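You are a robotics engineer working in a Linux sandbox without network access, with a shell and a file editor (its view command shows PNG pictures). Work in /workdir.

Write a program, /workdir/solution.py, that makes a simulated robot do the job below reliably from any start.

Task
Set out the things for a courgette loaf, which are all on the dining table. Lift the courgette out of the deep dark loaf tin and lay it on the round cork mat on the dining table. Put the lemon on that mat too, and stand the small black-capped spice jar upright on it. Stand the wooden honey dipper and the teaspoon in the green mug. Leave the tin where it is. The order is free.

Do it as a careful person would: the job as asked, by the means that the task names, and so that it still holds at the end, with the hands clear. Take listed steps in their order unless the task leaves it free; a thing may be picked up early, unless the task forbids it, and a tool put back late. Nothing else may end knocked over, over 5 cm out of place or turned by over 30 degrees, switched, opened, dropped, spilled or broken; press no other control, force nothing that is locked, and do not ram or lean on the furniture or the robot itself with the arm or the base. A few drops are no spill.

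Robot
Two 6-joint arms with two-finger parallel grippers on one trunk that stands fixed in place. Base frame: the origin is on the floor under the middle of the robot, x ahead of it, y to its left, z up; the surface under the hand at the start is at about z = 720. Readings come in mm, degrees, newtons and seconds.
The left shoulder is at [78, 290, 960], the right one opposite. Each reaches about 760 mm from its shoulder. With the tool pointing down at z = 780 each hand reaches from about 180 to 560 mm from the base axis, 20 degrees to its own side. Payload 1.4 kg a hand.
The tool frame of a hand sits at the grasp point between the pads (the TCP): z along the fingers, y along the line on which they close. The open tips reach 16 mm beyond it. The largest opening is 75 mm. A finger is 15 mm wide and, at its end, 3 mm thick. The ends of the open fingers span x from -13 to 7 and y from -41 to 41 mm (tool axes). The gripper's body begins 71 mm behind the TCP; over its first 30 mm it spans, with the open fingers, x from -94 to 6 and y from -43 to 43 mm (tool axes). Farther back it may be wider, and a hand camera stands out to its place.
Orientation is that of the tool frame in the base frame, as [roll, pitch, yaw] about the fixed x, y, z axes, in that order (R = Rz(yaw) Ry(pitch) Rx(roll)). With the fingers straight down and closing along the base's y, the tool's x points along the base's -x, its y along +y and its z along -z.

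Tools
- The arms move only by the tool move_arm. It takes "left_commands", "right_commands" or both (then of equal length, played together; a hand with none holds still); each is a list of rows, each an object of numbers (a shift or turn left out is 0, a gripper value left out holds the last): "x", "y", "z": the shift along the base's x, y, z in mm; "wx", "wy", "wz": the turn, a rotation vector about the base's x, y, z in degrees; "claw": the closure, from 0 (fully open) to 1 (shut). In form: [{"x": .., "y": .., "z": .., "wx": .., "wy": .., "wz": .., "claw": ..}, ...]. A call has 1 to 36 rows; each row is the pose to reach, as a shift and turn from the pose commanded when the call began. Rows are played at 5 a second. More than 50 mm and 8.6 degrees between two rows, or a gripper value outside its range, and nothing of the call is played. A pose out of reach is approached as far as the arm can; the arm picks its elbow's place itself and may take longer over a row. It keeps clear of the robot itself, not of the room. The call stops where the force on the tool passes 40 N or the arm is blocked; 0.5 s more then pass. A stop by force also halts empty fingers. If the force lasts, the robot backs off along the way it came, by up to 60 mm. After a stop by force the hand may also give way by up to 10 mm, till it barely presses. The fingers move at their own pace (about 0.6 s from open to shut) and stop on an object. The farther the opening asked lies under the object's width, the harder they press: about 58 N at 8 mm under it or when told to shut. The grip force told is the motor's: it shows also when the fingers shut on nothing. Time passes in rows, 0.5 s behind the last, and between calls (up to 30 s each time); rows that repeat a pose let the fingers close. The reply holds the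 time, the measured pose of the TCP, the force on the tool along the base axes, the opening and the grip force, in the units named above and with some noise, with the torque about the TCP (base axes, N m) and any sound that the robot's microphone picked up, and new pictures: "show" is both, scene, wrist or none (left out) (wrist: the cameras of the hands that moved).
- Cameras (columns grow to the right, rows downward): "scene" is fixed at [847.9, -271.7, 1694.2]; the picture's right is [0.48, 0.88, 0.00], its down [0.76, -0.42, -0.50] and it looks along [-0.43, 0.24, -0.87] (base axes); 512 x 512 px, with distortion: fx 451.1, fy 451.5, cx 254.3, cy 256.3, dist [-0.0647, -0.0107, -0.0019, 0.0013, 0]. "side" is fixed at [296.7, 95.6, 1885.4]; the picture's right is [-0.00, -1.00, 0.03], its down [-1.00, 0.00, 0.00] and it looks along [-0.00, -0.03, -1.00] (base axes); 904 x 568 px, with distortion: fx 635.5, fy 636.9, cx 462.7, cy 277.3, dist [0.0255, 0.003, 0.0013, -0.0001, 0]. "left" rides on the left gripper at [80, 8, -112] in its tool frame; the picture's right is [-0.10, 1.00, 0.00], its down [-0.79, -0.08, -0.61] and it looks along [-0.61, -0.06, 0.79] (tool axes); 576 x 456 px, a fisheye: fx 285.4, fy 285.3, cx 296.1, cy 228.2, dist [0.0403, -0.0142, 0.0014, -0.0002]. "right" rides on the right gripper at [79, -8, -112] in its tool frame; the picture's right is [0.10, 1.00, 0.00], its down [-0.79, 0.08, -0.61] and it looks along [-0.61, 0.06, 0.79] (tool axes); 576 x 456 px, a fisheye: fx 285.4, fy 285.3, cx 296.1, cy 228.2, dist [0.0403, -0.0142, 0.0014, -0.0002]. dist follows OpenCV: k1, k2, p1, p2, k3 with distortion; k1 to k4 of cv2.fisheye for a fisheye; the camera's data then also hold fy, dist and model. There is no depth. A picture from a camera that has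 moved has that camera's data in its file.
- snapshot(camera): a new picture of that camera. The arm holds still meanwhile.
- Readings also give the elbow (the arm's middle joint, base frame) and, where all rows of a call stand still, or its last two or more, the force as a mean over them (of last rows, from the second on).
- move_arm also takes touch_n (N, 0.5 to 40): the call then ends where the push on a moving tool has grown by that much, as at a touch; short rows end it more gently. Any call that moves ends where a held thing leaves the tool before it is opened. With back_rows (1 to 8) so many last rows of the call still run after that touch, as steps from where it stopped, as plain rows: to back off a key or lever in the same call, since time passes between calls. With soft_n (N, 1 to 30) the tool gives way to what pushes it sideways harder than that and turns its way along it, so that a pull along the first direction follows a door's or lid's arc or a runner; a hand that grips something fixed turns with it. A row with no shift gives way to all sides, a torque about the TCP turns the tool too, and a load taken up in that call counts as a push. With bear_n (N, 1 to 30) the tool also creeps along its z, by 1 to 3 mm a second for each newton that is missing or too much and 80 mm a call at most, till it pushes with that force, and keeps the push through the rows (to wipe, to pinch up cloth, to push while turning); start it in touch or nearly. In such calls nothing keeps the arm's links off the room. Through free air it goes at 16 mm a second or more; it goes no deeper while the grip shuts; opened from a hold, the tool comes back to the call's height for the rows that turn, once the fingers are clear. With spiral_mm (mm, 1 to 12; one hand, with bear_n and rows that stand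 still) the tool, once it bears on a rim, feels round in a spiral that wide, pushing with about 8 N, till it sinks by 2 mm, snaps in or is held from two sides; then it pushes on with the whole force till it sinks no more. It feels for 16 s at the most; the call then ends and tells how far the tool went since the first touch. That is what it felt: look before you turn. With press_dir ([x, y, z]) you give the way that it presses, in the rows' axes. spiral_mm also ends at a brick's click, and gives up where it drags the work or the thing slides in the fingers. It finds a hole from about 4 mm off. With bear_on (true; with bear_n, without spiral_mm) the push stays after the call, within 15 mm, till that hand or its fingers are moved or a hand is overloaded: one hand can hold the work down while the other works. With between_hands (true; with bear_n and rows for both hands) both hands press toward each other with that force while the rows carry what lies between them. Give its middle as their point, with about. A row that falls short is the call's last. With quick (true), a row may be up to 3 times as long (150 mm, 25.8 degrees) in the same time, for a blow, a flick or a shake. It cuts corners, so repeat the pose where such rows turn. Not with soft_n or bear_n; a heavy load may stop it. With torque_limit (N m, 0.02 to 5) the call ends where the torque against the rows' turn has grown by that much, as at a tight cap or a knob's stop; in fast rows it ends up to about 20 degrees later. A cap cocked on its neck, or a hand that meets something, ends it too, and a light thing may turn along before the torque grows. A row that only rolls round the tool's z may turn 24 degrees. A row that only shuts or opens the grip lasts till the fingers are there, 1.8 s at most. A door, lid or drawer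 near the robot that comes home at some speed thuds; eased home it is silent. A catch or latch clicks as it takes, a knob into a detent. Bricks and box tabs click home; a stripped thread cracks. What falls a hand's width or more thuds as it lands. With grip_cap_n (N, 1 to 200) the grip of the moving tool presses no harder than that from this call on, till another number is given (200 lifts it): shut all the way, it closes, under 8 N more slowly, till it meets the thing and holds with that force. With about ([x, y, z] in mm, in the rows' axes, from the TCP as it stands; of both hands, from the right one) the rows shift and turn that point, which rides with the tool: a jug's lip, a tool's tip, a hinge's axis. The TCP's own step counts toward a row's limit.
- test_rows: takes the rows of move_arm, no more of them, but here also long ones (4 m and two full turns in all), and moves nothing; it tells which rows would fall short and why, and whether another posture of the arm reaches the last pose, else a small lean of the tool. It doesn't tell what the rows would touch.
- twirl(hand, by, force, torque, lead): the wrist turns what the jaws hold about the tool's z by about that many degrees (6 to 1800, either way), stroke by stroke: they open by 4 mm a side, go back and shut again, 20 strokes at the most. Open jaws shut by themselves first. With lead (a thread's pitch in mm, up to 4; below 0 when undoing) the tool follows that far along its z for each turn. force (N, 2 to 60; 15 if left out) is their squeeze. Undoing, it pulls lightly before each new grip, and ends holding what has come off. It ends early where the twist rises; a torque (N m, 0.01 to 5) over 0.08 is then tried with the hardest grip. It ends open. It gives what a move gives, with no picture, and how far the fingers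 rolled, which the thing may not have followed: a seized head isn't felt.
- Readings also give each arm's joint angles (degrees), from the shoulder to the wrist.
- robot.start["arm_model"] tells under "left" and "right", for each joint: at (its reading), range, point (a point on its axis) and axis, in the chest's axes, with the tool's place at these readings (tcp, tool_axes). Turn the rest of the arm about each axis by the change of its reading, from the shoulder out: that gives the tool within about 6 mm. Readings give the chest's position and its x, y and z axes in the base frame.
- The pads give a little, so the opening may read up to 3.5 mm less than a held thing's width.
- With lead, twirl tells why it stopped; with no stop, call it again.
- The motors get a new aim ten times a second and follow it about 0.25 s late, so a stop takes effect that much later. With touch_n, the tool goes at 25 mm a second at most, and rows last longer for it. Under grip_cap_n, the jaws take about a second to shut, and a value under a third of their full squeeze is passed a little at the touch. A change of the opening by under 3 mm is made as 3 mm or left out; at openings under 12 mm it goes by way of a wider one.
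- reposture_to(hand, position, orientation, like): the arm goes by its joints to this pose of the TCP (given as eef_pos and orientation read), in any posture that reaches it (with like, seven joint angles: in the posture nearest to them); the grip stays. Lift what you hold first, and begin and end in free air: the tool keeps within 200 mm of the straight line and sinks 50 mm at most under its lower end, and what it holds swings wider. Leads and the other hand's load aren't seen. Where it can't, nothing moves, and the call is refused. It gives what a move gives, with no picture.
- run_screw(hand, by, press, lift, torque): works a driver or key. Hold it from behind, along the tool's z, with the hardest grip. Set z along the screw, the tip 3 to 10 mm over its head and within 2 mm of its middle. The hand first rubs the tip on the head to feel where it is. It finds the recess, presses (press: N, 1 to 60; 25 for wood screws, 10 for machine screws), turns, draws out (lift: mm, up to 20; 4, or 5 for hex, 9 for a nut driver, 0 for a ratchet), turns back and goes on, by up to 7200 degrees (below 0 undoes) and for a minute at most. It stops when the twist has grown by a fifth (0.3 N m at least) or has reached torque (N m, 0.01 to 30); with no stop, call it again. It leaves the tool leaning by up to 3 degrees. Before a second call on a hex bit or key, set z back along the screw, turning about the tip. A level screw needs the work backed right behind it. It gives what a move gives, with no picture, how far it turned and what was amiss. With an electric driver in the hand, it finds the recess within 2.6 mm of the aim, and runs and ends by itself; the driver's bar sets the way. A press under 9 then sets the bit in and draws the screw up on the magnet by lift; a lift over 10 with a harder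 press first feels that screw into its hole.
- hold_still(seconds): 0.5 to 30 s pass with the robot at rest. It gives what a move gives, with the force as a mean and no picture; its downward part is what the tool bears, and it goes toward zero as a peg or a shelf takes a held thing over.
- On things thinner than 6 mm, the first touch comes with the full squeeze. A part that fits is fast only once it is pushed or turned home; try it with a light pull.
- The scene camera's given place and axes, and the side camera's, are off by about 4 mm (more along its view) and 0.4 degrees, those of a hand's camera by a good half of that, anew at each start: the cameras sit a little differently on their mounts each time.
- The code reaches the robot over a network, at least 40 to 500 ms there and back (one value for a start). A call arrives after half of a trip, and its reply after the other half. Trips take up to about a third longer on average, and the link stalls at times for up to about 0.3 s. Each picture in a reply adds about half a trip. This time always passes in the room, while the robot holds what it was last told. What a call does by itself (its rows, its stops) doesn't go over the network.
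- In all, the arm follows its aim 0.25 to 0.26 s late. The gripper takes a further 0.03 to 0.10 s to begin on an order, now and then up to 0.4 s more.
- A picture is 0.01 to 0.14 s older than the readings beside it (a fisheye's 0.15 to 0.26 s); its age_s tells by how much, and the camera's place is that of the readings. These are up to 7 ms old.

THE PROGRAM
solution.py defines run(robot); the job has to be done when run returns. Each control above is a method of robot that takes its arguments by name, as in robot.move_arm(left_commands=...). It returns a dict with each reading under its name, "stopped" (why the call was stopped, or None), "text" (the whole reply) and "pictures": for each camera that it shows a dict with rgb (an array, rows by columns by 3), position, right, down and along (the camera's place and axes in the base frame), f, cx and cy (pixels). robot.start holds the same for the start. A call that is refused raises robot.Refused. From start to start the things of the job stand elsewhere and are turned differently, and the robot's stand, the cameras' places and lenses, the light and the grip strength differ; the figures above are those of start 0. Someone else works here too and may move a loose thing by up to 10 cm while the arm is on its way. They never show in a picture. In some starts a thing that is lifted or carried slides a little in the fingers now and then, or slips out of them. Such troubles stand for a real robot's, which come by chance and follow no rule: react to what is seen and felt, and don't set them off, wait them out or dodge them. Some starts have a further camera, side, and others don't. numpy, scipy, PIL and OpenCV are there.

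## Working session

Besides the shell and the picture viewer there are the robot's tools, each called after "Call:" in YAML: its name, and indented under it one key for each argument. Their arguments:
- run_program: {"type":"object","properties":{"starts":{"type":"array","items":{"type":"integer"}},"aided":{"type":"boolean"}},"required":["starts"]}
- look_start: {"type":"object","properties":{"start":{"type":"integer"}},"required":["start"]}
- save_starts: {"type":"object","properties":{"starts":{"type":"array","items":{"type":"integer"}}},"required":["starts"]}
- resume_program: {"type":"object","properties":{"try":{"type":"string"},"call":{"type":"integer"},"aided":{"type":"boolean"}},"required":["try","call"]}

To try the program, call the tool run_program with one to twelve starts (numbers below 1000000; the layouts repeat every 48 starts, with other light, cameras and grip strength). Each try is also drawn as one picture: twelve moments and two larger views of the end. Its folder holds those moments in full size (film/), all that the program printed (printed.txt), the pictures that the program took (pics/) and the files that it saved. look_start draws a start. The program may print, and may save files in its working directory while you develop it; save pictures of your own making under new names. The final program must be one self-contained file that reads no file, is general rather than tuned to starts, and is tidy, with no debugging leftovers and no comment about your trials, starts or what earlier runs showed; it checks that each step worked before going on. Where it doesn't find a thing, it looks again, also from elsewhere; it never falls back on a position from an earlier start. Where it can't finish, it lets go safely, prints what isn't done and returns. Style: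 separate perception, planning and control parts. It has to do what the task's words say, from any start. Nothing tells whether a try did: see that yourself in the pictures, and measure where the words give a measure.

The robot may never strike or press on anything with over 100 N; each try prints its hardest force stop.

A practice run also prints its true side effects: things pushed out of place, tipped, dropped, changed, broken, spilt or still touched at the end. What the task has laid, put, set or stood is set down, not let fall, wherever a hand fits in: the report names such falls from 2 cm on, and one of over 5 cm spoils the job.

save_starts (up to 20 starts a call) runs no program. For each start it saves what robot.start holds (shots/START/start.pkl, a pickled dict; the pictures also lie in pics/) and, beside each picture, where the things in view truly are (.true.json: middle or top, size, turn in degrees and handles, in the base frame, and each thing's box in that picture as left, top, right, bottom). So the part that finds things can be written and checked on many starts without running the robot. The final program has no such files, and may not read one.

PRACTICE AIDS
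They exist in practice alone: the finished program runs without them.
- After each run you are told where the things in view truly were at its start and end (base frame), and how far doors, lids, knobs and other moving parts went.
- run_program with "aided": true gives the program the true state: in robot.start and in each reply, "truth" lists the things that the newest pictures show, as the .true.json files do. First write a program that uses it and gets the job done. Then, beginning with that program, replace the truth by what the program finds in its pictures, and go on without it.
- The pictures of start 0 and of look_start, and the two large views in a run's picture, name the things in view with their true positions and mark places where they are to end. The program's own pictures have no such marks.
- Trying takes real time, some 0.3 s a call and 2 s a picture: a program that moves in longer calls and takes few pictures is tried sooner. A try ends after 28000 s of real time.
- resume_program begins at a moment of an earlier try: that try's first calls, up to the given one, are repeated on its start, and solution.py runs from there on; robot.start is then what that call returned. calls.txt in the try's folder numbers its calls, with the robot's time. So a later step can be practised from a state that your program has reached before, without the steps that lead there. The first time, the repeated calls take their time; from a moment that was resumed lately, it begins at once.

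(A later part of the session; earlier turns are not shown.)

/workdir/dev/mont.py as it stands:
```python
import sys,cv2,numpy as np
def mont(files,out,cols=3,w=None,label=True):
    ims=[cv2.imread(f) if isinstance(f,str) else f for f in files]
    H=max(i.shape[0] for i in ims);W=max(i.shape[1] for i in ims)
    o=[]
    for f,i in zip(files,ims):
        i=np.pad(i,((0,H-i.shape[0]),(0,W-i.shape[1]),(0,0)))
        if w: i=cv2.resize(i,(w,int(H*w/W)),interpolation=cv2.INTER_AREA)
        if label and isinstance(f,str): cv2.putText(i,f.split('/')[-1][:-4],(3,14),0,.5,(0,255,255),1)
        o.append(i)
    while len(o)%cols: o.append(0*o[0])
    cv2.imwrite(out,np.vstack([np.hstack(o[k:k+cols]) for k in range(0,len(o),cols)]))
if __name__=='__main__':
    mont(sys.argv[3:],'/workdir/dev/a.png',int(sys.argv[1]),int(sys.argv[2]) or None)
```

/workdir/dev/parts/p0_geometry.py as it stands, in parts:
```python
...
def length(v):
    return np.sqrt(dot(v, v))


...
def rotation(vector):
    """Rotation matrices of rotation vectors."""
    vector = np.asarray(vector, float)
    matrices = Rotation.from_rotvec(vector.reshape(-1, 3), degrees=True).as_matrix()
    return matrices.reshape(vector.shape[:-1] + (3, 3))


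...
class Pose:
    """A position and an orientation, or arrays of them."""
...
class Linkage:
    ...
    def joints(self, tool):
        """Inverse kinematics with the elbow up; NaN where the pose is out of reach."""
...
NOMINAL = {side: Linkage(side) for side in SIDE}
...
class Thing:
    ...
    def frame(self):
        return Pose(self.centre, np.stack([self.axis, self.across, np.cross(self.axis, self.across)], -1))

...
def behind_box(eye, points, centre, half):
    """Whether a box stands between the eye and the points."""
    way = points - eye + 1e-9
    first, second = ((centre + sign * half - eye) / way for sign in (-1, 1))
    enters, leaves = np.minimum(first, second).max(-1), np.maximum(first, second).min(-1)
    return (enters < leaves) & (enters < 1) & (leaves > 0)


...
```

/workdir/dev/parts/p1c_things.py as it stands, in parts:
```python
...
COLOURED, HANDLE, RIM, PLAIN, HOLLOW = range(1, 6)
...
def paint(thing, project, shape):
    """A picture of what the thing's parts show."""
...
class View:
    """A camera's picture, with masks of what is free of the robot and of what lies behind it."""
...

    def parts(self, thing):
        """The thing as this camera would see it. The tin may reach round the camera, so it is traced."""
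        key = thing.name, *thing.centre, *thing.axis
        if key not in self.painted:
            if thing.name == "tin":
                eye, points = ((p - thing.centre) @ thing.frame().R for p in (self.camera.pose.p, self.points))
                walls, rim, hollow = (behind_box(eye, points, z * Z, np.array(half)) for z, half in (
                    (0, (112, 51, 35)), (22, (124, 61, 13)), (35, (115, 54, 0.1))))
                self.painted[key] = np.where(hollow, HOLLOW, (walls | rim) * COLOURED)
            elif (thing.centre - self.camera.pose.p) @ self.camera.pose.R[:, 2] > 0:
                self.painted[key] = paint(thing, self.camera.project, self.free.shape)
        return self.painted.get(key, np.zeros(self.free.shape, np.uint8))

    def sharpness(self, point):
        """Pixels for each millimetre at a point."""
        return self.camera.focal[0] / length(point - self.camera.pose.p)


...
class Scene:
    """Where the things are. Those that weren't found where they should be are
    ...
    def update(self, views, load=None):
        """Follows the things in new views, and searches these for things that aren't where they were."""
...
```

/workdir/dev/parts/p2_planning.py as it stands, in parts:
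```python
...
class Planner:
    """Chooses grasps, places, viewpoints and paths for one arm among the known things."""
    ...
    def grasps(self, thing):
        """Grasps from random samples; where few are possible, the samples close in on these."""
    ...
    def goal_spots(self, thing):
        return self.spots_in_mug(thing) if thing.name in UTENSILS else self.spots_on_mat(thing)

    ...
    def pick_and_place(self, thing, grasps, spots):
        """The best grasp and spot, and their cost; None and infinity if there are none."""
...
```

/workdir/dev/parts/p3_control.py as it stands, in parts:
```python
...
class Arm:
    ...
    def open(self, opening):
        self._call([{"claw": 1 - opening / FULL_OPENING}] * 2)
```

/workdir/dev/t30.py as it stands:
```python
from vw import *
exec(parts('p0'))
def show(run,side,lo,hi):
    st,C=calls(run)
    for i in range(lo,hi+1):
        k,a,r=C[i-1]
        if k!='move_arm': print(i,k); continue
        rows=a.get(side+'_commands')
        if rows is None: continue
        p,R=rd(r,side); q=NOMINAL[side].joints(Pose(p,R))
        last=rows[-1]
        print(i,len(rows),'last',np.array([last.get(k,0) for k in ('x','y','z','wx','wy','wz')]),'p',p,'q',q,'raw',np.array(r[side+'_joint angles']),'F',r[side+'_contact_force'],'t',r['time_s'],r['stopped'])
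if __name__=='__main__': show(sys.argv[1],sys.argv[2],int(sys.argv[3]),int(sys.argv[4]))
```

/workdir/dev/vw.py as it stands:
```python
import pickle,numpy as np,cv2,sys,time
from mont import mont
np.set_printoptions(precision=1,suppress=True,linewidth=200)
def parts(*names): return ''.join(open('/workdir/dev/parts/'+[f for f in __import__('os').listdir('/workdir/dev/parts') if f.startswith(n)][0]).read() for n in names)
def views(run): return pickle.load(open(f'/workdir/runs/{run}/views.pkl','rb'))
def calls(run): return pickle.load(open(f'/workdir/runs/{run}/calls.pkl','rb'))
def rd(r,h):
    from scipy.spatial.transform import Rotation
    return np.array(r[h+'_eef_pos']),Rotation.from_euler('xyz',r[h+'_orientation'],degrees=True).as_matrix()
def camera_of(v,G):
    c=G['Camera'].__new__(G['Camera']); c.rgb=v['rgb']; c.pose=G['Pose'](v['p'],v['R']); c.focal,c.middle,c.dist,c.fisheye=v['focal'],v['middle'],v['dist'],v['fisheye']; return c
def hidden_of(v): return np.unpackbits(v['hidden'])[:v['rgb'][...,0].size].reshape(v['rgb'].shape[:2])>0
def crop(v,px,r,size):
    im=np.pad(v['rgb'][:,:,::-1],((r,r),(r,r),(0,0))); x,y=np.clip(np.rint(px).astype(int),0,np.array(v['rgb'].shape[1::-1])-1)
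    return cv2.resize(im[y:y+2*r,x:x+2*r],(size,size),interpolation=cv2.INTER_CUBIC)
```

```bash
cd /workdir/runs; for s in 6 16 17 19; do echo == $s; grep -v "^c[0-9]* v[0-9]*   miss" 013_start$s/log.txt | cut -c1-190 | grep -v "look [a-z ]*$" | head -75 | tail -62; done
```

```text
== 6
c29 v11   look right scene tin [1.  4.7 0. ] 0 dipper [-0.9  5.7  3.5] -1
c29 v11   load courgette [ 3.1  0.  -0.7] [ 96.8  -0.  -25.1] width 41.6 z 821.1 868.1 | off [-3.3  1.5  1. ] yaw -90.0 -90.9 tilt 0 0.5 [822.0, 869.0]
c29 v11   place 760 [ 460.5 -257.1  749.5] [-100.    0.    0.]
c32 v13   look right scene tin [1.8 4.  0. ] 0 dipper [-0.6  5.   3.5] -1
c32 v13   load courgette [ 3.1  0.  -0.7] [ 96.8  -0.  -25.1] width 41.6 z 768.2 815.2 | off [-0.4  1.2  2.7] yaw -179.0 -179.2 tilt 2 0.8 [766.0, 815.0]
c39 v13   landed None [ 2.1 -1.3  2.3] [4.4, 0.1, -1.9]
c43 v15   look right scene tin [2.6 3.9 0. ] 0 dipper [-0.5  4.6  3.5] -1
c43 v15 lemon right grasps 369 spots 1066 cost 1.2 hold [-8.6  0.   0.5] axis [-93.8  -0.  -34.7] open 75.0
c45 v16   look right tin [3.  3.9 0. ] 0 dipper [-0.2  4.6  3.5] -1
c47 v17   look right tin [3.1 3.9 0. ] 0 dipper [-0.1  4.6  3.5] -1
c49 v18   look right tin [3.2 4.  0. ] 0 dipper [-0.   4.6  3.5] -1
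c50 v18   gripped 55.3 7.6
c53 v20   look right scene tin [3.6 3.4 0. ] 0 dipper [0.  4.2 3.5] -1
c53 v20   load lemon [-9.1  0.  -4.8] [-93.8  -0.  -34.7] width 55.3 z 763.2 820.8 | off [5.2 1.4 2.9] yaw 0.0 -0.9 tilt 0 -0.1 [762.0, 820.0]
c53 v20   place 1070 [ 389.1 -137.1  754.8] [ 86.6 -50.    0. ]
c56 v22   look right scene tin [4.1 3.1 0. ] 0 dipper [0.3 3.8 3.5] 0
c56 v22   load lemon [-9.1  0.  -4.8] [-93.8  -0.  -34.7] width 55.3 z 770.3 827.9 | off [5.1 0.9 2.9] yaw -29.0 -29.6 tilt 1 0.8 [768.0, 827.0]
c63 v22   landed None [-3.  -1.   1.2] [5.7, 1.4, -1.8]
c67 v24   look right scene tin [4.6 2.7 0. ] 0 dipper [0.2 3.6 3.5] 0
c67 v24 jar right grasps 500 spots 864 cost 0.4 hold [-7.9 -0.  -4.6] axis [-54.   -0.  -84.2] open 75.0
c69 v25   look right tin [4.7 2.6 0. ] 0 dipper [0.7 3.4 3.5] 0
c75 v26   look right tin [4.7 2.6 0. ] 0 dipper [1.  3.4 3.5] 0
c79 v27   look right tin [4.7 2.6 0. ] 0 dipper [1.6 3.3 3.5] 0
c80 v27   gripped 43.4 17.8
c84 v29   look right scene tin [4.2 2.2 0. ] 0 dipper [0.5 2.5 3.5] 0
c84 v29   load jar [-8.5 -0.  -5.3] [-54.   -0.  -84.2] width 43.4 z 763.9 849.3 | off [-0.7  0.   1.2] yaw 107.0 78.2 tilt 0 89.5 [764.0, 849.0]
c84 v29   place 840 [ 509.4 -113.4  768.5] [  0.   0. 100.]
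c87 v31   look right scene tin [4.3 1.7 0. ] 0 dipper [0.4 2.4 3.5] 0
c87 v31   load jar [-8.5 -0.  -5.3] [-54.   -0.  -84.2] width 43.0 z 767.3 852.8 | off [0.6 1.2 4.4] yaw 119.0 16.7 tilt 1 89.2 [763.0, 849.0]
c94 v31   landed None [2.1 3.3 4. ] [-4.6, -2.7, -1.4]
c98 v33   look right scene tin [4.4 1.  0. ] 0 dipper [0.3 2.3 3.5] 0
c99 v33 dipper left grasps 500 spots 6912 cost 0.9 hold [-32.5  -0.7  11.1] axis [99.9  0.   5.2] open 41.9
c101 v34   look left tin [4.4 0.9 0. ] 0
c105 v35   look left tin [4.4 0.9 0. ] 0
c107 v36   look left tin [4.4 1.  0. ] 0 dipper [0.5 2.  3.5] -1
c109 v36   gripped 7.3 38.9
c113 v38   look left scene tin [4.7 1.3 0. ] 0
c113 v38   load dipper [32.2  0.  10.6] [99.9  0.   5.2] width 7.3 z 763.6 787.1 | off [-1.   1.7 -1.9] yaw 173.0 173.1 tilt 1 3.4 [762.0, 787.0]
c113 v38   place 6912 [547.5 203.2 793.9] [-25.3  14.6 -95.6]
c116 v40   look left scene tin [5.  1.2 0. ] 0
c116 v40   load dipper [32.2  0.  10.6] [99.9  0.   5.2] width 7.3 z 836.4 971.0 | off [-0.5  1.8 -2.5] yaw 152.0 151.6 tilt 76 -72.3 [834.0, 976.0]
c120 v42   look left scene tin [5.2 1.2 0. ] 0
c120 v42   load dipper [32.2  0.  10.6] [99.9  0.   5.2] width 7.3 z 786.6 921.5 | off [-0.6  0.7 -1.2] yaw 151.0 150.8 tilt 77 -72.7 [784.0, 926.0]
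c122 v42   stood [-0.3 -2.2  0.8] [-0.5, 0.2, 1.5]
c125 v42   visit left [559.2 196.1 789.7]
c127 v44   look left scene unseen ['dipper'] tin [5.3 1.5 0. ] 0
c128 v44   visit left [559.2 196.1 789.7]
c130 v46 spoon left grasps 141 spots 6912 cost 10.3 hold [-29.9   4.3  12.5] axis [100.   -0.   -2.4] open 24.4
c133 v46   no registration
c135 v47   no registration
c137 v48   no registration
c139 v49   gripped 2.1 10.2
c141 v49   no registration
c142 v51   load spoon [29.2  0.   9.1] [100.   -0.   -2.4] width 2.1 z 762.4 783.9 | off [ 1.9 -5.7 -4.1] yaw -80.0 -91.9 tilt 73 0.1 [751.0, 791.0]
c142 v51   place 6912 [555.5 211.1 803.9] [-25.3  14.6 -95.6]
c145 v53   load spoon [29.2  0.   9.1] [100.   -0.   -2.4] width 2.1 z 832.1 967.4 | off [ 3.8 -1.7 -3.6] yaw 171.0 150.3 tilt 104 -73.1 [827.0, 967.0]
c150 v55   look left scene tin [3.9 1.3 0. ] 0
c150 v55   load spoon [29.2  0.   9.1] [100.   -0.   -2.4] width 2.1 z 788.9 923.8 | off [ 4.6 -1.6 -4. ] yaw 173.0 152.1 tilt 104 -72.4 [783.0, 923.0]
c152 v55   stood [-3.3 -1.4 -2.9] [-0.5, -0.9, 1.2]
c155 v55   visit left [560.4 198.8 789.3]
c157 v57   look left scene unseen ['spoon'] tin [4.3 1.6 0. ] 0 spoon(mug) [-4.5 10.7 -5.3] 26
c158 v57   visit left [560.4 198.8 789.3]
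== 16
c24 v9   look right mug [-0.1  1.   0. ] 116
c25 v9   gripped 42.0 10.6
c29 v11   look right scene mug [-0.5  0.2  0. ] 116
c29 v11   load courgette [ 5.8  0.  -0.1] [ 93.   -0.  -36.6] width 42.0 z 814.1 861.1 | off [-3.2  2.2  0.8] yaw -90.0 -90.3 tilt 2 0.8 [813.0, 865.0]
c29 v11   place 760 [ 560.9 -299.7  749.5] [-96.6 -25.9   0. ]
c32 v13   look right scene mug [-0.5  0.1  0. ] 117
c32 v13   load courgette [ 5.8  0.  -0.1] [ 93.   -0.  -36.6] width 42.0 z 761.8 809.0 | off [-1.5  1.8 -2.1] yaw -165.0 -165.2 tilt 1 1.8 [766.0, 815.0]
c40 v13   landed None [ 0.5  1.3 -4.3] [5.1, -0.3, -1.3]
c44 v15   look right scene mug [-0.6 -0.1  0. ] 115
c44 v15 lemon right grasps 500 spots 1030 cost 0.7 hold [-6.3 -0.1 -2.7] axis [-99.5  -0.    9.6] open 75.0
c46 v16   look right mug [-0.7 -0.1  0. ] 115
c48 v17   look right mug [-0.8 -0.1  0. ] 115
c50 v18   look right mug [-1.  -0.1  0. ] 115
c51 v18   gripped 55.6 6.5
c54 v20   look right scene mug [-1.1  0.1  0. ] 113
c54 v20   load lemon [-5.3  0.  -1.9] [-99.5  -0.    9.6] width 55.6 z 763.9 821.5 | off [1.5 2.2 0.5] yaw 87.0 81.7 tilt 0 0.2 [763.0, 820.0]
c54 v20   place 1028 [ 488.1 -180.   754.8] [50.  86.6  0. ]
c57 v22   look right scene mug [-0.9  0.2  0. ] 112
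c57 v22   load lemon [-5.3  0.  -1.9] [-99.5  -0.    9.6] width 55.6 z 771.2 828.8 | off [2.6 1.9 0.7] yaw 65.0 60.1 tilt 0 -0.0 [770.0, 828.0]
c64 v22   landed None [-0.5  1.1 -0.3] [-4.5, -1.8, -0.3]
c68 v24   look right scene mug [-0.9  0.   0. ] 111
c68 v24 jar right grasps 134 spots 816 cost 0.2 hold [-8.5 -3.9  2.7] axis [-52.7  -0.  -85. ] open 74.8
c70 v25   look right mug [-0.7 -0.4  0. ] 110 jar [111.6 -13.2  -0.5] 0 lemon [-5.1 -1.5 -0.8] -7
c70 v25 SETBACK it isn't where it was
c73 v25   visit left [510.6  31.2 762.5]
c75 v27   look left scene mug [-0.7 -0.1  0. ] 110 lemon [-4.9 -1.5 -0.8] -7
c76 v27 jar right grasps 422 spots 888 cost 0.5 hold [-7.8 -3.5 -0.3] axis [-64.5  -0.  -76.4] open 74.8
c78 v28   look right mug [-0.1 -0.3  0. ] 110 dipper [-2.   0.1  3.5] 0 lemon [-5.  -1.6 -0.8] -7
c80 v29   look right mug [ 0.4 -0.5  0. ] 110 dipper [-2.   0.1  3.5] 0 lemon [-5.  -1.6 -0.8] -7
c82 v30   look right mug [ 0.5 -0.5  0. ] 110 dipper [-2.   0.1  3.5] 0 lemon [-5.  -1.6 -0.8] -7
c83 v30   gripped 43.2 17.2
c87 v32   look right scene mug [-0.1 -0.2  0. ] 112 dipper [-2.2  0.   3.5] 0 lemon [-5.  -1.6 -0.8] -7
c87 v32   load jar [-7.3  0.  -3.7] [-64.5  -0.  -76.4] width 43.2 z 764.1 849.4 | off [0.2 1.6 0.8] yaw 175.0 29.0 tilt 0 89.4 [763.0, 848.0]
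c87 v32   place 912 [ 608.2 -156.   768.5] [  0.   0. 100.]
c90 v34   look right scene mug [ 0. -0.  0.] 111 dipper [-2.1  0.1  3.5] 0 lemon [-4.6 -2.2 -0.8] -6
c90 v34   load jar [-7.3  0.  -3.7] [-64.5  -0.  -76.4] width 43.2 z 767.2 852.9 | off [-0.9  2.4  2.2] yaw 172.0 -5.6 tilt 1 88.9 [766.0, 852.0]
c97 v34   landed None [3.1 0.4 3.6] [6.3, 1.8, -2.9]
c101 v36   look right scene mug [-0.1 -0.3  0. ] 111 dipper [-2.   0.3  3.5] 0 lemon [-4.1 -2.5 -0.8] -6
c102 v36 dipper left grasps 500 spots 6912 cost 3.3 hold [-38.7  -0.3  10.4] axis [-98.2  -0.   19. ] open 36.2
c104 v37   look left mug [-0.1 -0.2  0. ] 111 dipper [-2.5  0.8  3.5] -1 lemon [-4.1 -2.5 -0.8] -6
c106 v38   look left mug [-0.1 -0.2  0. ] 111 dipper [-2.3  0.3  3.5] -1 lemon [-4.1 -2.5 -0.8] -6
c108 v39   look left mug [-0.1 -0.2  0. ] 111 lemon [-4.1 -2.4 -0.8] -6
c110 v39   gripped 7.2 38.6
c114 v41   look left scene mug [-0.2  0.2  0. ] 112 lemon [-4.1 -2.4 -0.8] -6
c114 v41   load dipper [-26.7   0.   16.7] [-98.2  -0.   19. ] width 6.8 z 765.7 792.3 | off [ 1.9 -2.3 -0.9] yaw 19.0 18.9 tilt 2 5.2 [761.0, 791.0]
c114 v41   place 6912 [614.3 180.8 801.9] [  0.   37.5 -92.7]
c117 v43   look left scene mug [-0.3  0.4  0. ] 113 lemon [-4.1 -2.4 -0.8] -6
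c117 v43   load dipper [-26.7   0.   16.7] [-98.2  -0.   19. ] width 6.8 z 834.8 965.8 | off [ 1.1 -2.8 -1. ] yaw 84.0 90.3 tilt 76 -67.7 [831.0, 974.0]
c122 v45   look left scene mug [-0.3  0.4  0. ] 112 lemon [-4.2 -2.4 -0.8] -6
c122 v45   load dipper [-26.7   0.   16.7] [-98.2  -0.   19. ] width 6.8 z 796.1 927.5 | off [ 1.2 -2.8  0.2] yaw 82.0 89.1 tilt 76 -68.1 [792.0, 935.0]
c124 v45   stood [-1.3 -0.3  0.4] [-5.2, -2.2, 1.9]
c127 v45   visit left [622.5 173.2 788.7]
c129 v47   look left scene mug [-0.3  0.   0. ] 113 lemon [-4.2 -2.4 -0.8] -6
c129 v47 spoon left grasps 500 spots 6912 cost 3.1 hold [-25.4  -1.4  11.4] axis [99.9 -0.  -3.3] open 38.8
c132 v48   look left mug [-0.4  0.1  0. ] 113 lemon [-4.2 -2.3 -0.8] -6
c134 v48   no registration
c134 v49   look left mug [-0.4  0.1  0. ] 113 lemon [-4.2 -2.3 -0.8] -6
c137 v49   no registration
c137 v50   look left mug [-0.4  0.1  0. ] 113 spoon [1.4 4.9 0.3] -1 lemon [-4.2 -2.3 -0.8] -6
c139 v50   gripped 2.0 9.8
c142 v50   no registration
c143 v52   look left scene mug [-0.4  0.1  0. ] 112 lemon [-4.2 -2.3 -0.8] -6
== 17
c29 v11   look right scene dipper [-0.   4.7  3.5] -1
c29 v11   load courgette [ 3.5 -0.   2.2] [ 97.6  -0.  -21.9] width 41.8 z 821.6 868.6 | off [-1.3  0.1  0.6] yaw -90.0 -89.8 tilt 1 0.2 [820.0, 870.0]
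c29 v11   place 760 [ 510.  -302.6  749.5] [-100.    0.    0.]
c32 v13   look right scene dipper [-0.6  4.5  3.5] -1
c32 v13   load courgette [ 3.5 -0.   2.2] [ 97.6  -0.  -21.9] width 41.8 z 773.7 820.7 | off [-1.1  0.5  0.8] yaw -180.0 -179.6 tilt 1 0.3 [773.0, 821.0]
c39 v13   landed None [-0.   1.4  1. ] [0.2, -0.1, -2.3]
c43 v15   look right scene tin [3.9 2.6 0. ] 0 dipper [-1.   4.4  3.5] -1
c43 v15 lemon right grasps 388 spots 1074 cost 1.1 hold [6.2 0.  1.3] axis [89.8  0.  44. ] open 75.0
c45 v16   look right tin [4.  2.6 0. ] 0 dipper [-0.9  4.3  3.5] -1
c47 v17   look right tin [4.1 2.5 0. ] 0 dipper [-0.8  4.3  3.5] -1
c49 v18   look right tin [4.1 2.5 0. ] 0 dipper [-0.8  4.3  3.5] -1
c50 v18   gripped 55.2 9.1
c53 v20   look right scene tin [4.8 2.6 0. ] 0 dipper [-1.1  4.2  3.5] -1
c53 v20   load lemon [-4.6 -0.  -2. ] [89.8  0.  44. ] width 55.2 z 761.0 818.6 | off [-3.4  0.5 -0.8] yaw 166.0 163.4 tilt 0 0.5 [761.0, 818.0]
c53 v20   place 1078 [ 438.5 -158.5  754.8] [  0. 100.   0.]
c56 v22   look right scene tin [5.5 2.3 0. ] 0 dipper [-1.5  3.9  3.5] -1
c56 v22   load lemon [-4.6 -0.  -2. ] [89.8  0.  44. ] width 55.0 z 770.1 827.7 | off [-3.5 -1.5  0.4] yaw 93.0 90.2 tilt 5 -1.0 [765.0, 828.0]
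c65 v22   landed None [ 3.4  5.8 -6.5] [-2.4, -0.4, -2.1]
c69 v24   look right scene tin [6.  2.2 0. ] 0 dipper [-1.6  3.7  3.5] -1 lemon [-0.9  0.8 -0.8] 7
c69 v24 jar right grasps 268 spots 936 cost 0.2 hold [-6.7 -5.5 -1.1] axis [-41.8  -0.  -90.8] open 74.5
c71 v25   look right tin [5.9 2.1 0. ] 0 dipper [-1.6  3.6  3.5] -1 lemon [-0.9  0.8 -0.8] 7
c76 v26   look right tin [5.9 2.1 0. ] 0 dipper [-1.6  3.6  3.5] -1 lemon [-1.   0.8 -0.8] 7
c79 v27   look right tin [5.9 2.1 0. ] 0 dipper [-1.7  3.6  3.5] -1 lemon [-1.   0.8 -0.8] 7
c80 v27   gripped 43.3 17.9
c84 v29   look right scene tin [5.8 2.1 0. ] 0 dipper [-1.8  3.6  3.5] -1 lemon [-1.7  0.8 -0.8] 7
c84 v29   load jar [-5.1 -0.  -5.2] [-41.8  -0.  -90.8] width 43.3 z 766.2 851.3 | off [-0.8  0.4  0.1] yaw -1.0 -76.3 tilt 0 89.8 [766.0, 851.0]
c84 v29   place 936 [ 558.4 -158.9  768.5] [  0.   0. 100.]
c87 v31   look right scene tin [5.9 2.2 0. ] 0 dipper [-1.9  3.5  3.5] -1 lemon [-1.7  0.8 -0.8] 7
c87 v31   load jar [-5.1 -0.  -5.2] [-41.8  -0.  -90.8] width 43.3 z 770.4 855.4 | off [-0.1 -0.1  1. ] yaw -17.0 -39.5 tilt 0 89.9 [770.0, 855.0]
c94 v31   landed None [-0.1  1.9  0.9] [8.1, 1.5, -1.3]
c98 v33   look right scene tin [6.  1.9 0. ] 0 dipper [-2.1  3.5  3.5] -1 lemon [-1.3  1.7 -0.8] 6
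c99 v33 dipper left grasps 500 spots 6912 cost 3.0 hold [-41.    0.5  11. ] axis [-97.5  -0.   22. ] open 40.0
c101 v34   look left tin [6. 2. 0.] 0 dipper [-1.3  2.7  3.5] -1 lemon [-1.3  1.8 -0.8] 6
c103 v35   look left tin [6. 2. 0.] 0 dipper [-1.2  2.3  3.5] -1 lemon [-1.3  1.8 -0.8] 6
c105 v35   no registration
c105 v36   look left tin [6. 2. 0.] 0 dipper [-1.2  2.3  3.5] -1 lemon [-1.3  1.8 -0.8] 6
c107 v36   gripped 7.6 15.6
c111 v38   look left scene tin [6.1 2.  0. ] 0 lemon [-1.9  2.1 -0.8] 7
c111 v38   load dipper [-36.3   0.   17.7] [-97.5  -0.   22. ] width 7.6 z 766.3 790.7 | off [-4.7  2.5 -0.5] yaw 102.0 102.5 tilt 0 4.1 [765.0, 789.0]
c111 v38   place 6912 [541.3 275.1 801.9] [-18.7 -32.4 -92.7]
c115 v40   look left scene tin [6.1 1.6 0. ] 0 lemon [-2.5  2.3 -0.8] 8
c115 v40   load dipper [-36.3   0.   17.7] [-97.5  -0.   22. ] width 7.6 z 840.6 971.4 | off [-3.9 -1.6 -0.4] yaw -118.0 -116.8 tilt 71 -67.4 [833.0, 973.0]
c120 v42   look left scene tin [6.1 1.6 0. ] 0 lemon [-2.8  2.7 -0.8] 8
c120 v42   load dipper [-36.3   0.   17.7] [-97.5  -0.   22. ] width 7.6 z 792.8 924.0 | off [-4.2 -2.1  0. ] yaw -124.0 -122.0 tilt 72 -67.9 [785.0, 926.0]
c122 v42   stood [ 0.4 -0.4  0.3] [-0.2, 0.3, -1.2]
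c125 v42   visit left [545.  281.7 789.1]
c127 v44   look left scene tin [6.  1.6 0. ] 0 lemon [-3.1  2.7 -0.8] 7
c127 v44 spoon left grasps 500 spots 6912 cost 9.0 hold [-39.7  -3.1  12.6] axis [85.   0.  52.6] open 22.7
c130 v45   look left lemon [-3.1  2.7 -0.8] 7
c132 v46   look left lemon [-3.1  2.7 -0.8] 7
c134 v46   no registration
c134 v47   look left lemon [-3.1  2.7 -0.8] 7
c136 v47   gripped 6.9 10.8
c140 v49   look left scene lemon [-3.2  2.9 -0.8] 8
c140 v49   load spoon [23.7  0.  26.4] [85.   0.  52.6] width 6.9 z 765.4 786.9 | off [-0.3  2.9  3.8] yaw -112.0 -108.4 tilt 1 1.3 [759.0, 776.0]
c140 v49   place 6912 [546.5 260.1 795.9] [  0.   17.4 -98.5]
c141 v49   says stopped in row 16 (left hand): the held thing left the tool; the commanded pose is now the measured one
c141 v49 SETBACK a move was stopped: stopped in row 16 (left hand): the held thing left the tool; the commanded pose is now the measured one
c144 v49   visit left [347.3 171.8 730.7]
c146 v51   look left scene lemon [-1.7  1.2 -0.8] 7
c146 v51 spoon left grasps 500 spots 6912 cost 12.3 hold [-10.7   3.3  12.2] axis [99.5 -0.  -9.5] open 25.3
c148 v52   look left lemon [-1.8  1.1 -0.8] 7
== 19
c20 v8   look right lemon [-0.4 -2.  -0.8] 10 dipper [1.3 2.3 3.5] -1
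c23 v8   no registration
c23 v9   look right lemon [-0.4 -2.  -0.8] 10 dipper [1.3 2.3 3.5] -1
c24 v9   gripped 41.6 13.2
c28 v11   look right scene lemon [-0.6 -1.3 -0.8] 7 dipper [1.3 2.2 3.5] -1
c28 v11   load courgette [ 2.8 -0.  -1.7] [ 95.9  -0.  -28.3] width 41.6 z 822.8 869.7 | off [-1.4 -0.3  0. ] yaw -90.0 -91.2 tilt 0 0.3 [823.0, 870.0]
c28 v11   place 760 [ 510.1 -295.3  749.5] [-96.6 -25.9   0. ]
c31 v13   look right scene lemon [-0.6 -1.5 -0.8] 7 dipper [1.3 2.1 3.5] -1
c31 v13   load courgette [ 2.8 -0.  -1.7] [ 95.9  -0.  -28.3] width 41.1 z 773.6 820.6 | off [-0.1  1.6  4.7] yaw -165.0 -164.4 tilt 5 0.3 [765.0, 820.0]
c37 v13   landed None [-0.5  0.6  4.9] [-0.8, 0.6, -1.5]
c41 v15   look right scene lemon [-0.6 -1.5 -0.8] 7 dipper [1.2 2.1 3.5] -1
c41 v15 lemon right grasps 500 spots 1018 cost 0.9 hold [7.8 0.1 0.7] axis [93.2  0.  36.2] open 75.0
c43 v16   look right dipper [1.2 1.9 3.5] -1
c45 v17   look right dipper [1.  2.  3.5] -1
c47 v18   look right dipper [0.9 2.  3.5] -1
c48 v18   gripped 55.4 6.2
c51 v20   look right scene dipper [0.9 2.  3.5] -1
c51 v20   load lemon [-8.4  0.  -2.4] [93.2  0.  36.2] width 55.4 z 764.6 822.2 | off [ 4.6 -0.1  1.2] yaw -57.0 125.8 tilt 2 -0.2 [764.0, 824.0]
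c51 v20   place 1018 [ 437.7 -175.6  754.8] [-25.9  96.6   0. ]
c54 v22   look right scene dipper [1.  1.8 3.5] -1
c54 v22   load lemon [-8.4  0.  -2.4] [93.2  0.  36.2] width 55.4 z 769.3 826.9 | off [3.3 0.5 2.4] yaw -78.0 104.7 tilt 3 -1.0 [766.0, 828.0]
c61 v22   landed None [0.5 0.6 0.7] [-2.2, -0.4, 0.6]
c65 v24 jar right grasps 110 spots 840 cost 0.7 hold [-8.8 -3.4 -1.6] axis [-62.5  -0.  -78.1] open 72.0
c72 v26   look right dipper [1.  1.8 3.5] -1
c75 v27   look right dipper [1.  1.8 3.5] -1
c76 v27   gripped 43.5 18.1
c80 v29   look right scene dipper [1.  1.8 3.5] -1
c80 v29   load jar [-13.3  -0.   -6.8] [-62.5  -0.  -78.1] width 43.5 z 769.7 855.1 | off [0.4 1.2 1.4] yaw -69.0 48.0 tilt 0 89.4 [769.0, 854.0]
c80 v29   place 840 [ 557.8 -151.7  768.5] [  0.   0. 100.]
c83 v31   look right scene dipper [1.  1.8 3.5] -1
c83 v31   load jar [-13.3  -0.   -6.8] [-62.5  -0.  -78.1] width 43.5 z 773.2 858.5 | off [-0.1  1.1 -0.2] yaw -109.0 112.4 tilt 1 89.6 [773.0, 859.0]
c90 v31   landed None [5.2 1.8 0.8] [-2.9, -1.8, -1.9]
c94 v33   look right scene dipper [1.  1.8 3.5] -1
c95 v33 dipper left grasps 500 spots 6912 cost 0.3 hold [-33.9  -0.   10.7] axis [94.9 -0.  31.6] open 43.2
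c97 v34   look left dipper [-0.5  2.3  3.5] 0
c99 v35   look left dipper [-0.7  1.9  3.5] -1
c101 v36   look left dipper [-0.7  2.1  3.5] 0
c103 v36   gripped 7.8 10.4
c106 v38   load dipper [28.2  0.  19.9] [94.9 -0.  31.6] width 7.8 z 759.2 785.1 | off [-1.6  2.6 -3.1] yaw -74.0 -73.6 tilt 0 4.9 [759.0, 783.0]
c106 v38   place 6912 [595.3 238.4 793.9] [-25.3  14.6 -95.6]
c109 v40   load dipper [28.2  0.  19.9] [94.9 -0.  31.6] width 7.8 z 835.1 970.1 | off [ 2.5  0.2 -4.2] yaw 153.0 152.0 tilt 77 -73.0 [832.0, 974.0]
c114 v42   look left scene lemon [-3.9  0.8 -0.8] 4
c114 v42   load dipper [28.2  0.  19.9] [94.9 -0.  31.6] width 7.8 z 785.4 920.2 | off [ 1.3 -1.2 -2.2] yaw 148.0 149.3 tilt 77 -72.6 [782.0, 924.0]
c116 v42   stood [-0.3  1.3  0.5] [1.6, 0.3, 0.3]
c119 v42   visit left [606.3 231.8 789.1]
c121 v44   look left scene tin [3.8 1.3 0. ] 1 lemon [-4.1  0.8 -0.8] 5
c121 v44 spoon left grasps 444 spots 6912 cost 4.6 hold [-32.6  -0.1  10.3] axis [93.  -0.  36.7] open 29.1
c123 v45   look left lemon [-4.2  0.7 -0.8] 5
c127 v46   look left lemon [-4.2  0.7 -0.8] 5
c131 v47   look left lemon [-4.2  0.8 -0.8] 5
c133 v47   gripped 7.2 26.8
c137 v49   look left scene lemon [-4.4  0.8 -0.8] 4
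c137 v49   load spoon [28.6  0.  22.8] [93.  -0.  36.7] width 7.2 z 765.3 786.8 | off [-2.  -1.7  0.4] yaw 85.0 85.5 tilt 0 -0.1 [763.0, 778.0]
c137 v49   place 6912 [595.9 230.7 793.9] [-29.2   0.  -95.6]
c140 v51   look left scene lemon [-4.4  0.7 -0.8] 4
c140 v51   load spoon [28.6  0.  22.8] [93.  -0.  36.7] width 7.2 z 834.1 968.8 | off [-0.5 -1.1 -0.4] yaw -179.0 179.4 tilt 75 -72.2 [832.0, 973.0]
c144 v53   look left scene lemon [-4.6  0.6 -0.8] 4
c144 v53   load spoon [28.6  0.  22.8] [93.  -0.  36.7] width 7.2 z 786.3 921.4 | off [-0.2  0.9 -0.4] yaw -178.0 180.0 tilt 75 -72.7 [784.0, 925.0]
c146 v53   stood [-0.4  2.7  0.4] [2.2, -0.4, -1.0]
c149 v53   visit left [609.  239.9 788.9]
c151 v55   look left scene lemon [-4.6  0.6 -0.8] 4 spoon(mug) [-9.  -5.1 -7.3] 3
c153 v56   look scene lemon [-4.6  0.5 -0.8] 4 spoon(mug) [-9.2 -5.1 -7.3] 3
```

```bash
cd /workdir/dev; cat > t49.py <<'E'
import resource,sys,pickle
from vw import *
exec(parts('p0','p1a','p1b','p1c_th'))
cv2.setNumThreads(1)
class Cal:
    v=None
    def part(s,k): return s.v[k]
    def edge_room(s,xy): return s.v['table'][2]-length(xy-s.v['table'][:2])
V=views('013_start19')[:7]; cal=Cal(); m=lambda:resource.getrusage(resource.RUSAGE_SELF).ru_maxrss//1024
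print('loaded',m()); W=[]
for v in V: cal.v=v; W.append(View(v['name'],camera_of(v,globals()),hidden_of(v),cal))
print('views',m()); t=time.process_time(); sc=Scene(cal); sc.update(W); print('updated',m(),time.process_time()-t, sc.doubted)
exec(parts('p2'))
P=Planner(NOMINAL['left'],np.zeros(6),sc); th=sc.things['spoon']; t=time.process_time(); G=P.grasps(th); print('grasps',m(),time.process_time()-t); P.pick_and_place(th,G,P.goal_spots(th)); print('plan',m(),time.process_time()-t)
E
python3 t49.py
```

```text
loaded 138
views 186
updated 445 26.227438072 set()
grasps 492 0.7110400800000001
plan 508 1.0832611199999995
```

```bash
cd /workdir/dev; python3 - <<'E'
p='parts/p1c_things.py'; s=open(p).read()
a=s.index('    def parts(self, thing):'); b=s.index('    def sharpness(self, point):')
s=s[:a]+'''    def parts(self, thing):
        """The thing as this camera would see it. The tin may reach round the camera, so it is traced."""
        if self.painted.get(thing.name, [None])[0] is not thing:
            parts = np.zeros(self.free.shape, np.uint8)
            if thing.name == "tin":
                eye, points = (((p - thing.centre) @ thing.frame().R) for p in (self.camera.pose.p, self.points[::2, ::2]))
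                walls, rim, hollow = (behind_box(eye, points, z * Z, np.array(half)) for z, half in (
                    (0, (112, 51, 35)), (22, (124, 61, 13)), (35, (115, 54, 0.1))))
                coarse = np.where(hollow, HOLLOW, (walls | rim) * COLOURED).astype(np.uint8)
                parts = cv2.resize(coarse, parts.shape[::-1], interpolation=cv2.INTER_NEAREST)
            elif (thing.centre - self.camera.pose.p) @ self.camera.pose.R[:, 2] > 0:
                parts = paint(thing, self.camera.project, parts.shape)
            self.painted[thing.name] = thing, parts
        return self.painted[thing.name][1]

'''+s[b:]
open(p,'w').write(s)
E
python3 t49.py; python3 -m cProfile -s tottime t49.py | head -32 | cut -c1-150; python3 t30.py 013_start12 right 16 24;  tail -n +68 /workdir/runs/013_start16/log.txt | grep -v "  miss" | cut -c1-170 | sed -n '18,50p'
```

```text
loaded 138
views 186
updated 209 21.104748104 set()
grasps 241 0.7480997100000017
plan 259 1.1231760599999987
loaded 141
views 189
updated 212 24.301684483 set()
grasps 243 0.7535009300000013
plan 261 1.141771600000002
         6456622 function calls (6432186 primitive calls) in 19.682 seconds

   Ordered by: internal time

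   ncalls  tottime  percall  cumtime  percall filename:lineno(function)
    89961    2.554    0.000    2.554    0.000 {method 'reduce' of 'numpy.ufunc' objects}
      492    2.383    0.005    2.383    0.005 {filter2D}
    13819    1.688    0.000    1.688    0.000 {dilate}
    16961    1.624    0.000    9.255    0.001 <string>:987(agreement)
    18426    0.621    0.000    1.029    0.000 <string>:165(project)
    37073    0.553    0.000    0.709    0.000 <string>:890(average)
    34416    0.520    0.000    0.520    0.000 {Sobel}
   158606    0.516    0.000    1.828    0.000 <string>:776(fill)
    17539    0.486    0.000    0.486    0.000 {GaussianBlur}
    17208    0.429    0.000    0.949    0.000 <string>:914(doubled_slopes)
    39455    0.412    0.000    0.412    0.000 {built-in method numpy._core._multiarray_umath.c_einsum}
    24164    0.335    0.000    1.082    0.000 numeric.py:1556(cross)
   158606    0.307    0.000    0.307    0.000 {fillConvexPoly}
   159739    0.296    0.000    0.296    0.000 _methods.py:98(_clip)
   158606    0.268    0.000    0.268    0.000 {convexHull}
   144991    0.265    0.000    0.411    0.000 numeric.py:1420(normalize_axis_tuple)
        8    0.254    0.032    4.143    0.518 <string>:1044(guesses)
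      301    0.215    0.001    2.125    0.007 <string>:436(behind_box)
      903    0.214    0.000    0.214    0.000 <string>:439(<genexpr>)
    18239    0.207    0.000    3.831    0.000 <string>:877(paint)
    72492    0.186    0.000    0.677    0.000 numeric.py:1482(moveaxis)
      504    0.175    0.000    0.358    0.001 <string>:400(distance)
16 snapshot
17 19 last [ 124.9  120.9 -130.3   28.4  -46.8  113.1] p [419.7  92.8 812.4] q [ 45.9  59.6  53.2  51.8 -16.1 -46.5] raw [ 45.8  59.6   0.   53.1  51.8  73.9 -46.5] F [0.2, -0.3, 2.0] t 41.6 None
18 snapshot
19 6 last [  5.1  15.4 -31.3   0.8  -0.8  -0.5] p [422.3 105.4 776.5] q [ 46.6  65.7  49.5  49.2 -15.9 -46. ] raw [ 46.6  65.7   0.   49.6  49.1  74.1 -46. ] F [-6.1, -7.1, 1.0] t 45.6 None
20 4 last [-0.1 -0.3  5.   0.5 -0.5 -0.3] p [419.8 102.7 766.8] q [ 46.7  65.2  52.7  46.5 -15.7 -45.7] raw [ 46.7  65.3   0.   52.6  46.6  74.3 -45.6] F [6.6, 5.2, -1.2] t 47.4 None
21 2 last [0 0 0 0 0 0] p [420.  102.7 767.1] q [ 46.6  65.3  52.6  46.5 -15.7 -45.7] raw [ 46.6  65.3   0.   52.5  46.6  74.3 -45.7] F [2.5, 1.4, -1.7] t 49.1 None
22 8 last [ -2.6 -27.6  56.1  -0.3   0.8   0.2] p [419.3  78.6 823.3] q [ 44.9  56.3  56.8  52.1 -15.9 -47.2] raw [ 44.9  56.2   0.   57.   51.9  74.1 -47.2] F [4.3, 3.9, -0.9] t 51.8 None
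23 24 last [-243.9 -582.5  207.5   -4.    16.8 -154. ] p [ 177.7 -506.7 1040.2] q [-60.8  -5.6  95.2  80.2  -0.9  -0.9] raw [-60.7  -5.6   0.   95.2  80.3  89.2  -0.9] F [2.4, -1.4, 1.9] t 57.6 None
c142 v50   no registration
c143 v52   look left scene mug [-0.4  0.1  0. ] 112 lemon [-4.2 -2.3 -0.8] -6
c143 v52   load spoon [30.9 -0.  10. ] [99.9 -0.  -3.3] width 2.4 z 762.4 783.9 | off [ 1.3  3.6 15.4] yaw 83.0 91.2 tilt 83 -0.8 [719.0, 789.0]
c143 v52   place 6912 [641.3 188.2 801.9] [-18.7  32.4 -92.7]
c146 v54   look left scene mug [-0.4  0.1  0. ] 112 lemon [-4.4 -2.1 -0.8] -6
c146 v54   load spoon [30.9 -0.  10. ] [99.9 -0.  -3.3] width 2.4 z 834.5 965.3 | off [ 0.5  2.3 17.6] yaw 67.0 121.3 tilt 101 -67.1 [822.0, 964.0]
c150 v56   look left scene mug [-0.5 -0.1  0. ] 112 lemon [-4.4 -1.8 -0.8] -4
c150 v56   load spoon [30.9 -0.  10. ] [99.9 -0.  -3.3] width 2.4 z 811.9 945.6 | off [-0.2  2.5 13.9] yaw 68.0 111.1 tilt 104 -70.7 [804.0, 946.0]
c151 v56   says heard: thud
c151 v56   says stopped in row 5 (left hand): the held thing left the tool; the commanded pose is now the measured one
c151 v56 SETBACK a move was stopped: stopped in row 5 (left hand): the held thing left the tool; the commanded pose is now the measured one
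c154 v56   visit left [637.3 176.9 789.4]
c156 v58   look left scene doubted ['dipper'] mug [0.1 0.1 0. ] 110 lemon [-4.4 -1.8 -0.8] -5
c156 v58 spoon left grasps 15 spots 6912 cost inf
c158 v58 spoon right grasps 0 spots 6912 cost inf
c158 v58 spoon left grasps 40 spots 1700 cost 14.2 hold [-15.4   2.8  10.4] axis [ 70.7   0.  -70.7] open 29.6
c160 v59   look left doubted ['dipper'] mug [-0.1  0.4  0. ] 110 lemon [-4.4 -1.7 -0.8] -5
c162 v60   look left doubted ['dipper'] mug [-0.1  0.4  0. ] 110 lemon [-4.4 -1.7 -0.8] -5
c164 v60   no registration
c164 v61   look left doubted ['dipper'] mug [-0.1  0.4  0. ] 110 lemon [-4.4 -1.7 -0.8] -5
c166 v61   gripped 0.0 13.1
c166 v61 SETBACK the fingers didn't get it
c169 v61   visit left [618.9 170.7 792. ]
c171 v63   look left scene mug [-0.6 -0.4  0. ] 111 lemon [-4.4 -1.9 -0.8] -5
c171 v63 spoon left grasps 500 spots 6912 cost 7.6 hold [-26.5   4.1  12.9] axis [99.4  0.  11.4] open 24.9
c173 v64   look left mug [-0.5 -0.4  0. ] 109 lemon [-4.4 -1.9 -0.8] -5
c176 v65   look left mug [-0.5 -0.4  0. ] 109 lemon [-4.4 -1.9 -0.8] -5
c178 v66   look left mug [-0.5 -0.4  0. ] 109 lemon [-4.4 -1.9 -0.8] -5
c180 v66   gripped 1.6 35.1
c184 v68   look left scene mug [-0.3 -0.6  0. ] 107 lemon [-4.4 -1.9 -0.8] -5
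c184 v68   load spoon [21.6  0.  12.1] [99.4  0.  11.4] width 1.6 z 764.7 786.1 | off [ 5.4 -2.7  0.5] yaw 59.0 47.1 tilt 73 0.7 [751.0, 789.0]
c184 v68   place 6912 [639.8 191.3 803.9] [-14.6  25.3 -95.6]
c187 v70   look left scene mug [-0.3 -0.5  0. ] 106 lemon [-4.7 -1.7 -0.8] -7
```

```bash
cd /workdir/dev; cat > t50.py <<'E'
from vw import *
exec(parts('p0'))
def chain(run,side,lo=0,hi=999,show=True):
    st,C=calls(run); p,R=rd(st,side); out=[]
    for i,(k,a,r) in enumerate(C,1):
        rows=a.get(side+'_commands') if k=='move_arm' else None
        if not rows: continue
        last=np.array([rows[-1].get(k,0) for k in ('x','y','z','wx','wy','wz')],float)
        p,R=p+last[:3],rotation(last[3:])@R
        mp,mR=rd(r,side); lag=NOMINAL[side].joints(Pose(p,R))-NOMINAL[side].joints(Pose(mp,mR))
        if show and lo<=i<=hi: print(i,len(rows),'cmd',p,'cmd-meas',p-mp,'lag',lag,'F',r[side+'_contact_force'],[k for k in a if 'commands' not in k],r['stopped'] or '')
        out.append((i,p-mp,lag))
        if r['stopped'] or 'bear_n' in a: p,R=mp,mR
    return out
if __name__=='__main__': chain(sys.argv[1],sys.argv[2],int(sys.argv[3]),int(sys.argv[4]))
E
python3 t50.py 013_start12 right 0 70; sed -n 17,22p /workdir/runs/013_start12/calls.txt
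```

```text
2 16 cmd [ 179.2 -506.9 1038.3] cmd-meas [ 1.3 -0.5  2.1] lag [-0.1 -0.3 -0.2 -0.2 -0.5 -0.1] F [1.8, -1.8, 0.1] [] 
11 15 cmd [ 502.6 -189.6  925.4] cmd-meas [ 1.6  2.5 -3.9] lag [ 0.2  0.8 -0.2 -0.4 -0.4  0.2] F [-8.1, -0.3, -0.9] [] 
13 8 cmd [466.1  40.3 925.5] cmd-meas [ 1.2  1.9 -4.5] lag [ 0.1  1.5 -1.6  0.7 -0.3  0.1] F [-3.6, -2.5, 0.4] [] 
15 9 cmd [292.4 -30.3 932.9] cmd-meas [-2.  -0.4  2.4] lag [ 0.3 -0.7  0.3  0.1  0.4 -0.2] F [2.0, 1.8, 0.7] [] 
17 19 cmd [417.4  90.6 802.7] cmd-meas [-2.3 -2.2 -9.7] lag [ 0.1  0.7  0.8 -0.5  0.1 -0.6] F [0.2, -0.3, 2.0] [] 
19 6 cmd [422.5 106.  771.4] cmd-meas [ 0.2  0.6 -5.1] lag [ 0.1  0.   1.2 -1.6  0.2  0.2] F [-6.1, -7.1, 1.0] [] 
20 4 cmd [422.4 105.7 776.4] cmd-meas [2.6 3.  9.6] lag [ 0.1 -1.   0.  -0.2  0.2  0.1] F [6.6, 5.2, -1.2] [] 
21 2 cmd [422.4 105.7 776.4] cmd-meas [2.4 3.  9.3] lag [ 0.1 -1.1  0.1 -0.3  0.2  0.1] F [2.5, 1.4, -1.7] [] 
22 8 cmd [419.9  78.1 832.5] cmd-meas [ 0.6 -0.5  9.2] lag [-0.3 -1.3  0.5  0.2 -0.6 -0.5] F [4.3, 3.9, -0.9] [] 
23 24 cmd [ 175.9 -504.5 1040. ] cmd-meas [-1.8  2.2 -0.2] lag [ 0.3 -0.4  0.4  0.2  0.7  0.6] F [2.4, -1.4, 1.9] [] 
28 25 cmd [414.6  89.4 802.5] cmd-meas [-1.4 -1.2 -7.8] lag [-0.1  1.2 -0.6  0.5 -0.4 -0.5] F [0.2, 0.1, 2.4] [] 
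30 6 cmd [420.6 105.3 772.3] cmd-meas [-1.   0.8 -4.7] lag [ 0.1  0.8 -0.5  0.1 -0.2  0. ] F [-5.4, -5.2, 0.3] [] 
31 4 cmd [423.1 104.5 784.3] cmd-meas [1.4 1.6 4.3] lag [ 0.1 -0.7  0.6 -0.7  0.3  0.2] F [-3.5, -4.7, -1.3] [] 
33 6 cmd [424.1 116.1 745.5] cmd-meas [-2.2 -1.5 -6.7] lag [ 0.1  0.6  0.3 -0.3  0.2  0.2] F [-1.9, -3.5, 1.3] [] 
34 4 cmd [421.6 114.7 754.3] cmd-meas [-1.2 -0.5  4.4] lag [ 0.  -0.7  0.3  0.5 -0.1 -0. ] F [7.6, 7.5, -1.4] [] 
36 8 cmd [421.6 114.7 754.3] cmd-meas [0.4 1.6 5.8] lag [-0.  -0.6 -0.   0.3 -0.3 -0.1] F [2.7, 1.9, 0.1] ['grip_cap_n'] 
37 12 cmd [424.3 114.4 853.5] cmd-meas [ 5.8  6.9 22.6] lag [-0.  -1.7 -1.5  0.1 -0.3 -0.2] F [-2.7, -1.5, -4.1] [] 
38 4 cmd [428.  120.2 869.3] cmd-meas [ 3.2  6.7 17.6] lag [ 0.2 -2.1  0.7 -1.4 -0.2 -0.1] F [11.7, 11.0, -2.4] [] 
41 20 cmd [ 559.7 -297.2  794.7] cmd-meas [ 6.7 -2.8  1.3] lag [-0.3  0.2 -0.4 -1.2  0.1  0.1] F [1.6, 0.4, -0.6] [] 
44 4 cmd [ 569. -307.  778.] cmd-meas [13.  -1.2  6.6] lag [-0.3  0.  -1.1 -1.5 -0.6 -0.1] F [-5.7, 0.8, -1.1] [] 
45 3 cmd [ 574.7 -304.7  776.3] cmd-meas [10.8 -0.6  5.9] lag [-0.1 -0.1 -0.8 -1.3 -0.2 -0.1] F [-1.1, -0.2, -0.9] [] 
46 4 cmd [ 566.7 -302.4  764. ] cmd-meas [6.8 0.  2.9] lag [ 0.1  0.1 -0.7 -0.7  0.1 -0.1] F [-0.1, -0.2, 0.6] [] 
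47 3 cmd [ 571.7 -304.8  759.5] cmd-meas [12.6 -0.6  6.4] lag [-0.1 -0.1 -0.7 -1.8 -0.1 -0.2] F [-5.7, -0.1, -0.5] [] 
48 3 cmd [ 569.9 -303.9  752.1] cmd-meas [6.4 0.4 2.1] lag [-0.  -0.1  0.1 -1.6 -0.3 -0.2] F [3.1, 1.1, -0.5] [] 
49 3 cmd [ 566.2 -302.6  742.8] cmd-meas [ 3.8  1.1 -3.3] lag [ 0.1  0.6 -0.1 -1.2 -0.2 -0.1] F [-2.8, 0.2, 0.8] [] 
50 4 cmd [ 569.  -303.7  733.6] cmd-meas [  5.8  -0.2 -11.9] lag [-0.1  1.9 -0.3 -2.7 -0.1  0.2] F [-4.4, -0.2, 6.0] [] 
51 1 cmd [ 573.2 -302.2  755.1] cmd-meas [9.7 1.4 8. ] lag [ 0.1 -0.6 -0.3 -1.3 -0.1  0.2] F [4.8, 0.2, -1.0] [] 
52 2 cmd [ 573.2 -302.2  755.1] cmd-meas [6.1 1.7 7.4] lag [ 0.1 -0.6 -0.4 -0.4 -0.2  0.3] F [-0.1, 0.0, -0.9] [] 
53 9 cmd [ 546.2 -308.   819.2] cmd-meas [-1.  -0.2  6.2] lag [-0.2 -1.1  0.4  0.3 -0.5 -0.2] F [4.7, 0.9, -0.8] [] 
56 11 cmd [ 298.7 -124.1  818.8] cmd-meas [-2.1 -2.4 -4.6] lag [ 0.   0.7  0.4 -0.2  0.4 -0. ] F [-0.1, -1.4, 2.6] [] 
58 7 cmd [ 289.9 -123.8  775. ] cmd-meas [-3.2 -1.  -4. ] lag [ 0.2  0.7  0.2 -0.2 -0.   0.1] F [0.6, -0.1, 2.0] [] 
60 5 cmd [ 286.6 -122.4  744.9] cmd-meas [-4.4 -0.7 -3.2] lag [ 0.4  0.2  0.8 -0.7 -0.1 -0.1] F [0.0, -0.2, 1.8] [] 
62 8 cmd [ 286.6 -122.4  744.9] cmd-meas [-2.2 -0.8 -1.8] lag [ 0.1  0.2  0.3 -0.2 -0.1 -0.1] F [-0.4, -1.0, 1.9] ['grip_cap_n'] 
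63 8 cmd [ 294.3 -119.1  797.1] cmd-meas [3.1 2.6 7.2] lag [ 0.1 -1.1 -0.5  0.6  0.   0. ] F [0.3, -0.1, -3.5] [] 
66 13 cmd [ 482.9 -178.9  797.7] cmd-meas [ 0.7 -0.6  1. ] lag [-0.3 -0.2  0.2 -0.2 -0.4  0.5] F [-8.3, -1.0, -0.2] [] 
69 5 cmd [ 477.3 -180.4  775. ] cmd-meas [-2.4 -0.  -3. ] lag [-0.1  0.2  0.5 -0.2 -0.5  0.3] F [0.2, 1.2, 0.7] [] 
70 3 cmd [ 475.2 -177.3  768.2] cmd-meas [-2.9  1.2 -3.1] lag [ 0.1  0.2  0.6 -0.4 -0.4 -0.1] F [2.9, 0.5, 0.1] [] 
17 41.6 s move_arm
18 42.2 s snapshot
19 45.6 s move_arm
20 47.4 s move_arm
21 49.1 s move_arm
22 51.8 s move_arm
```

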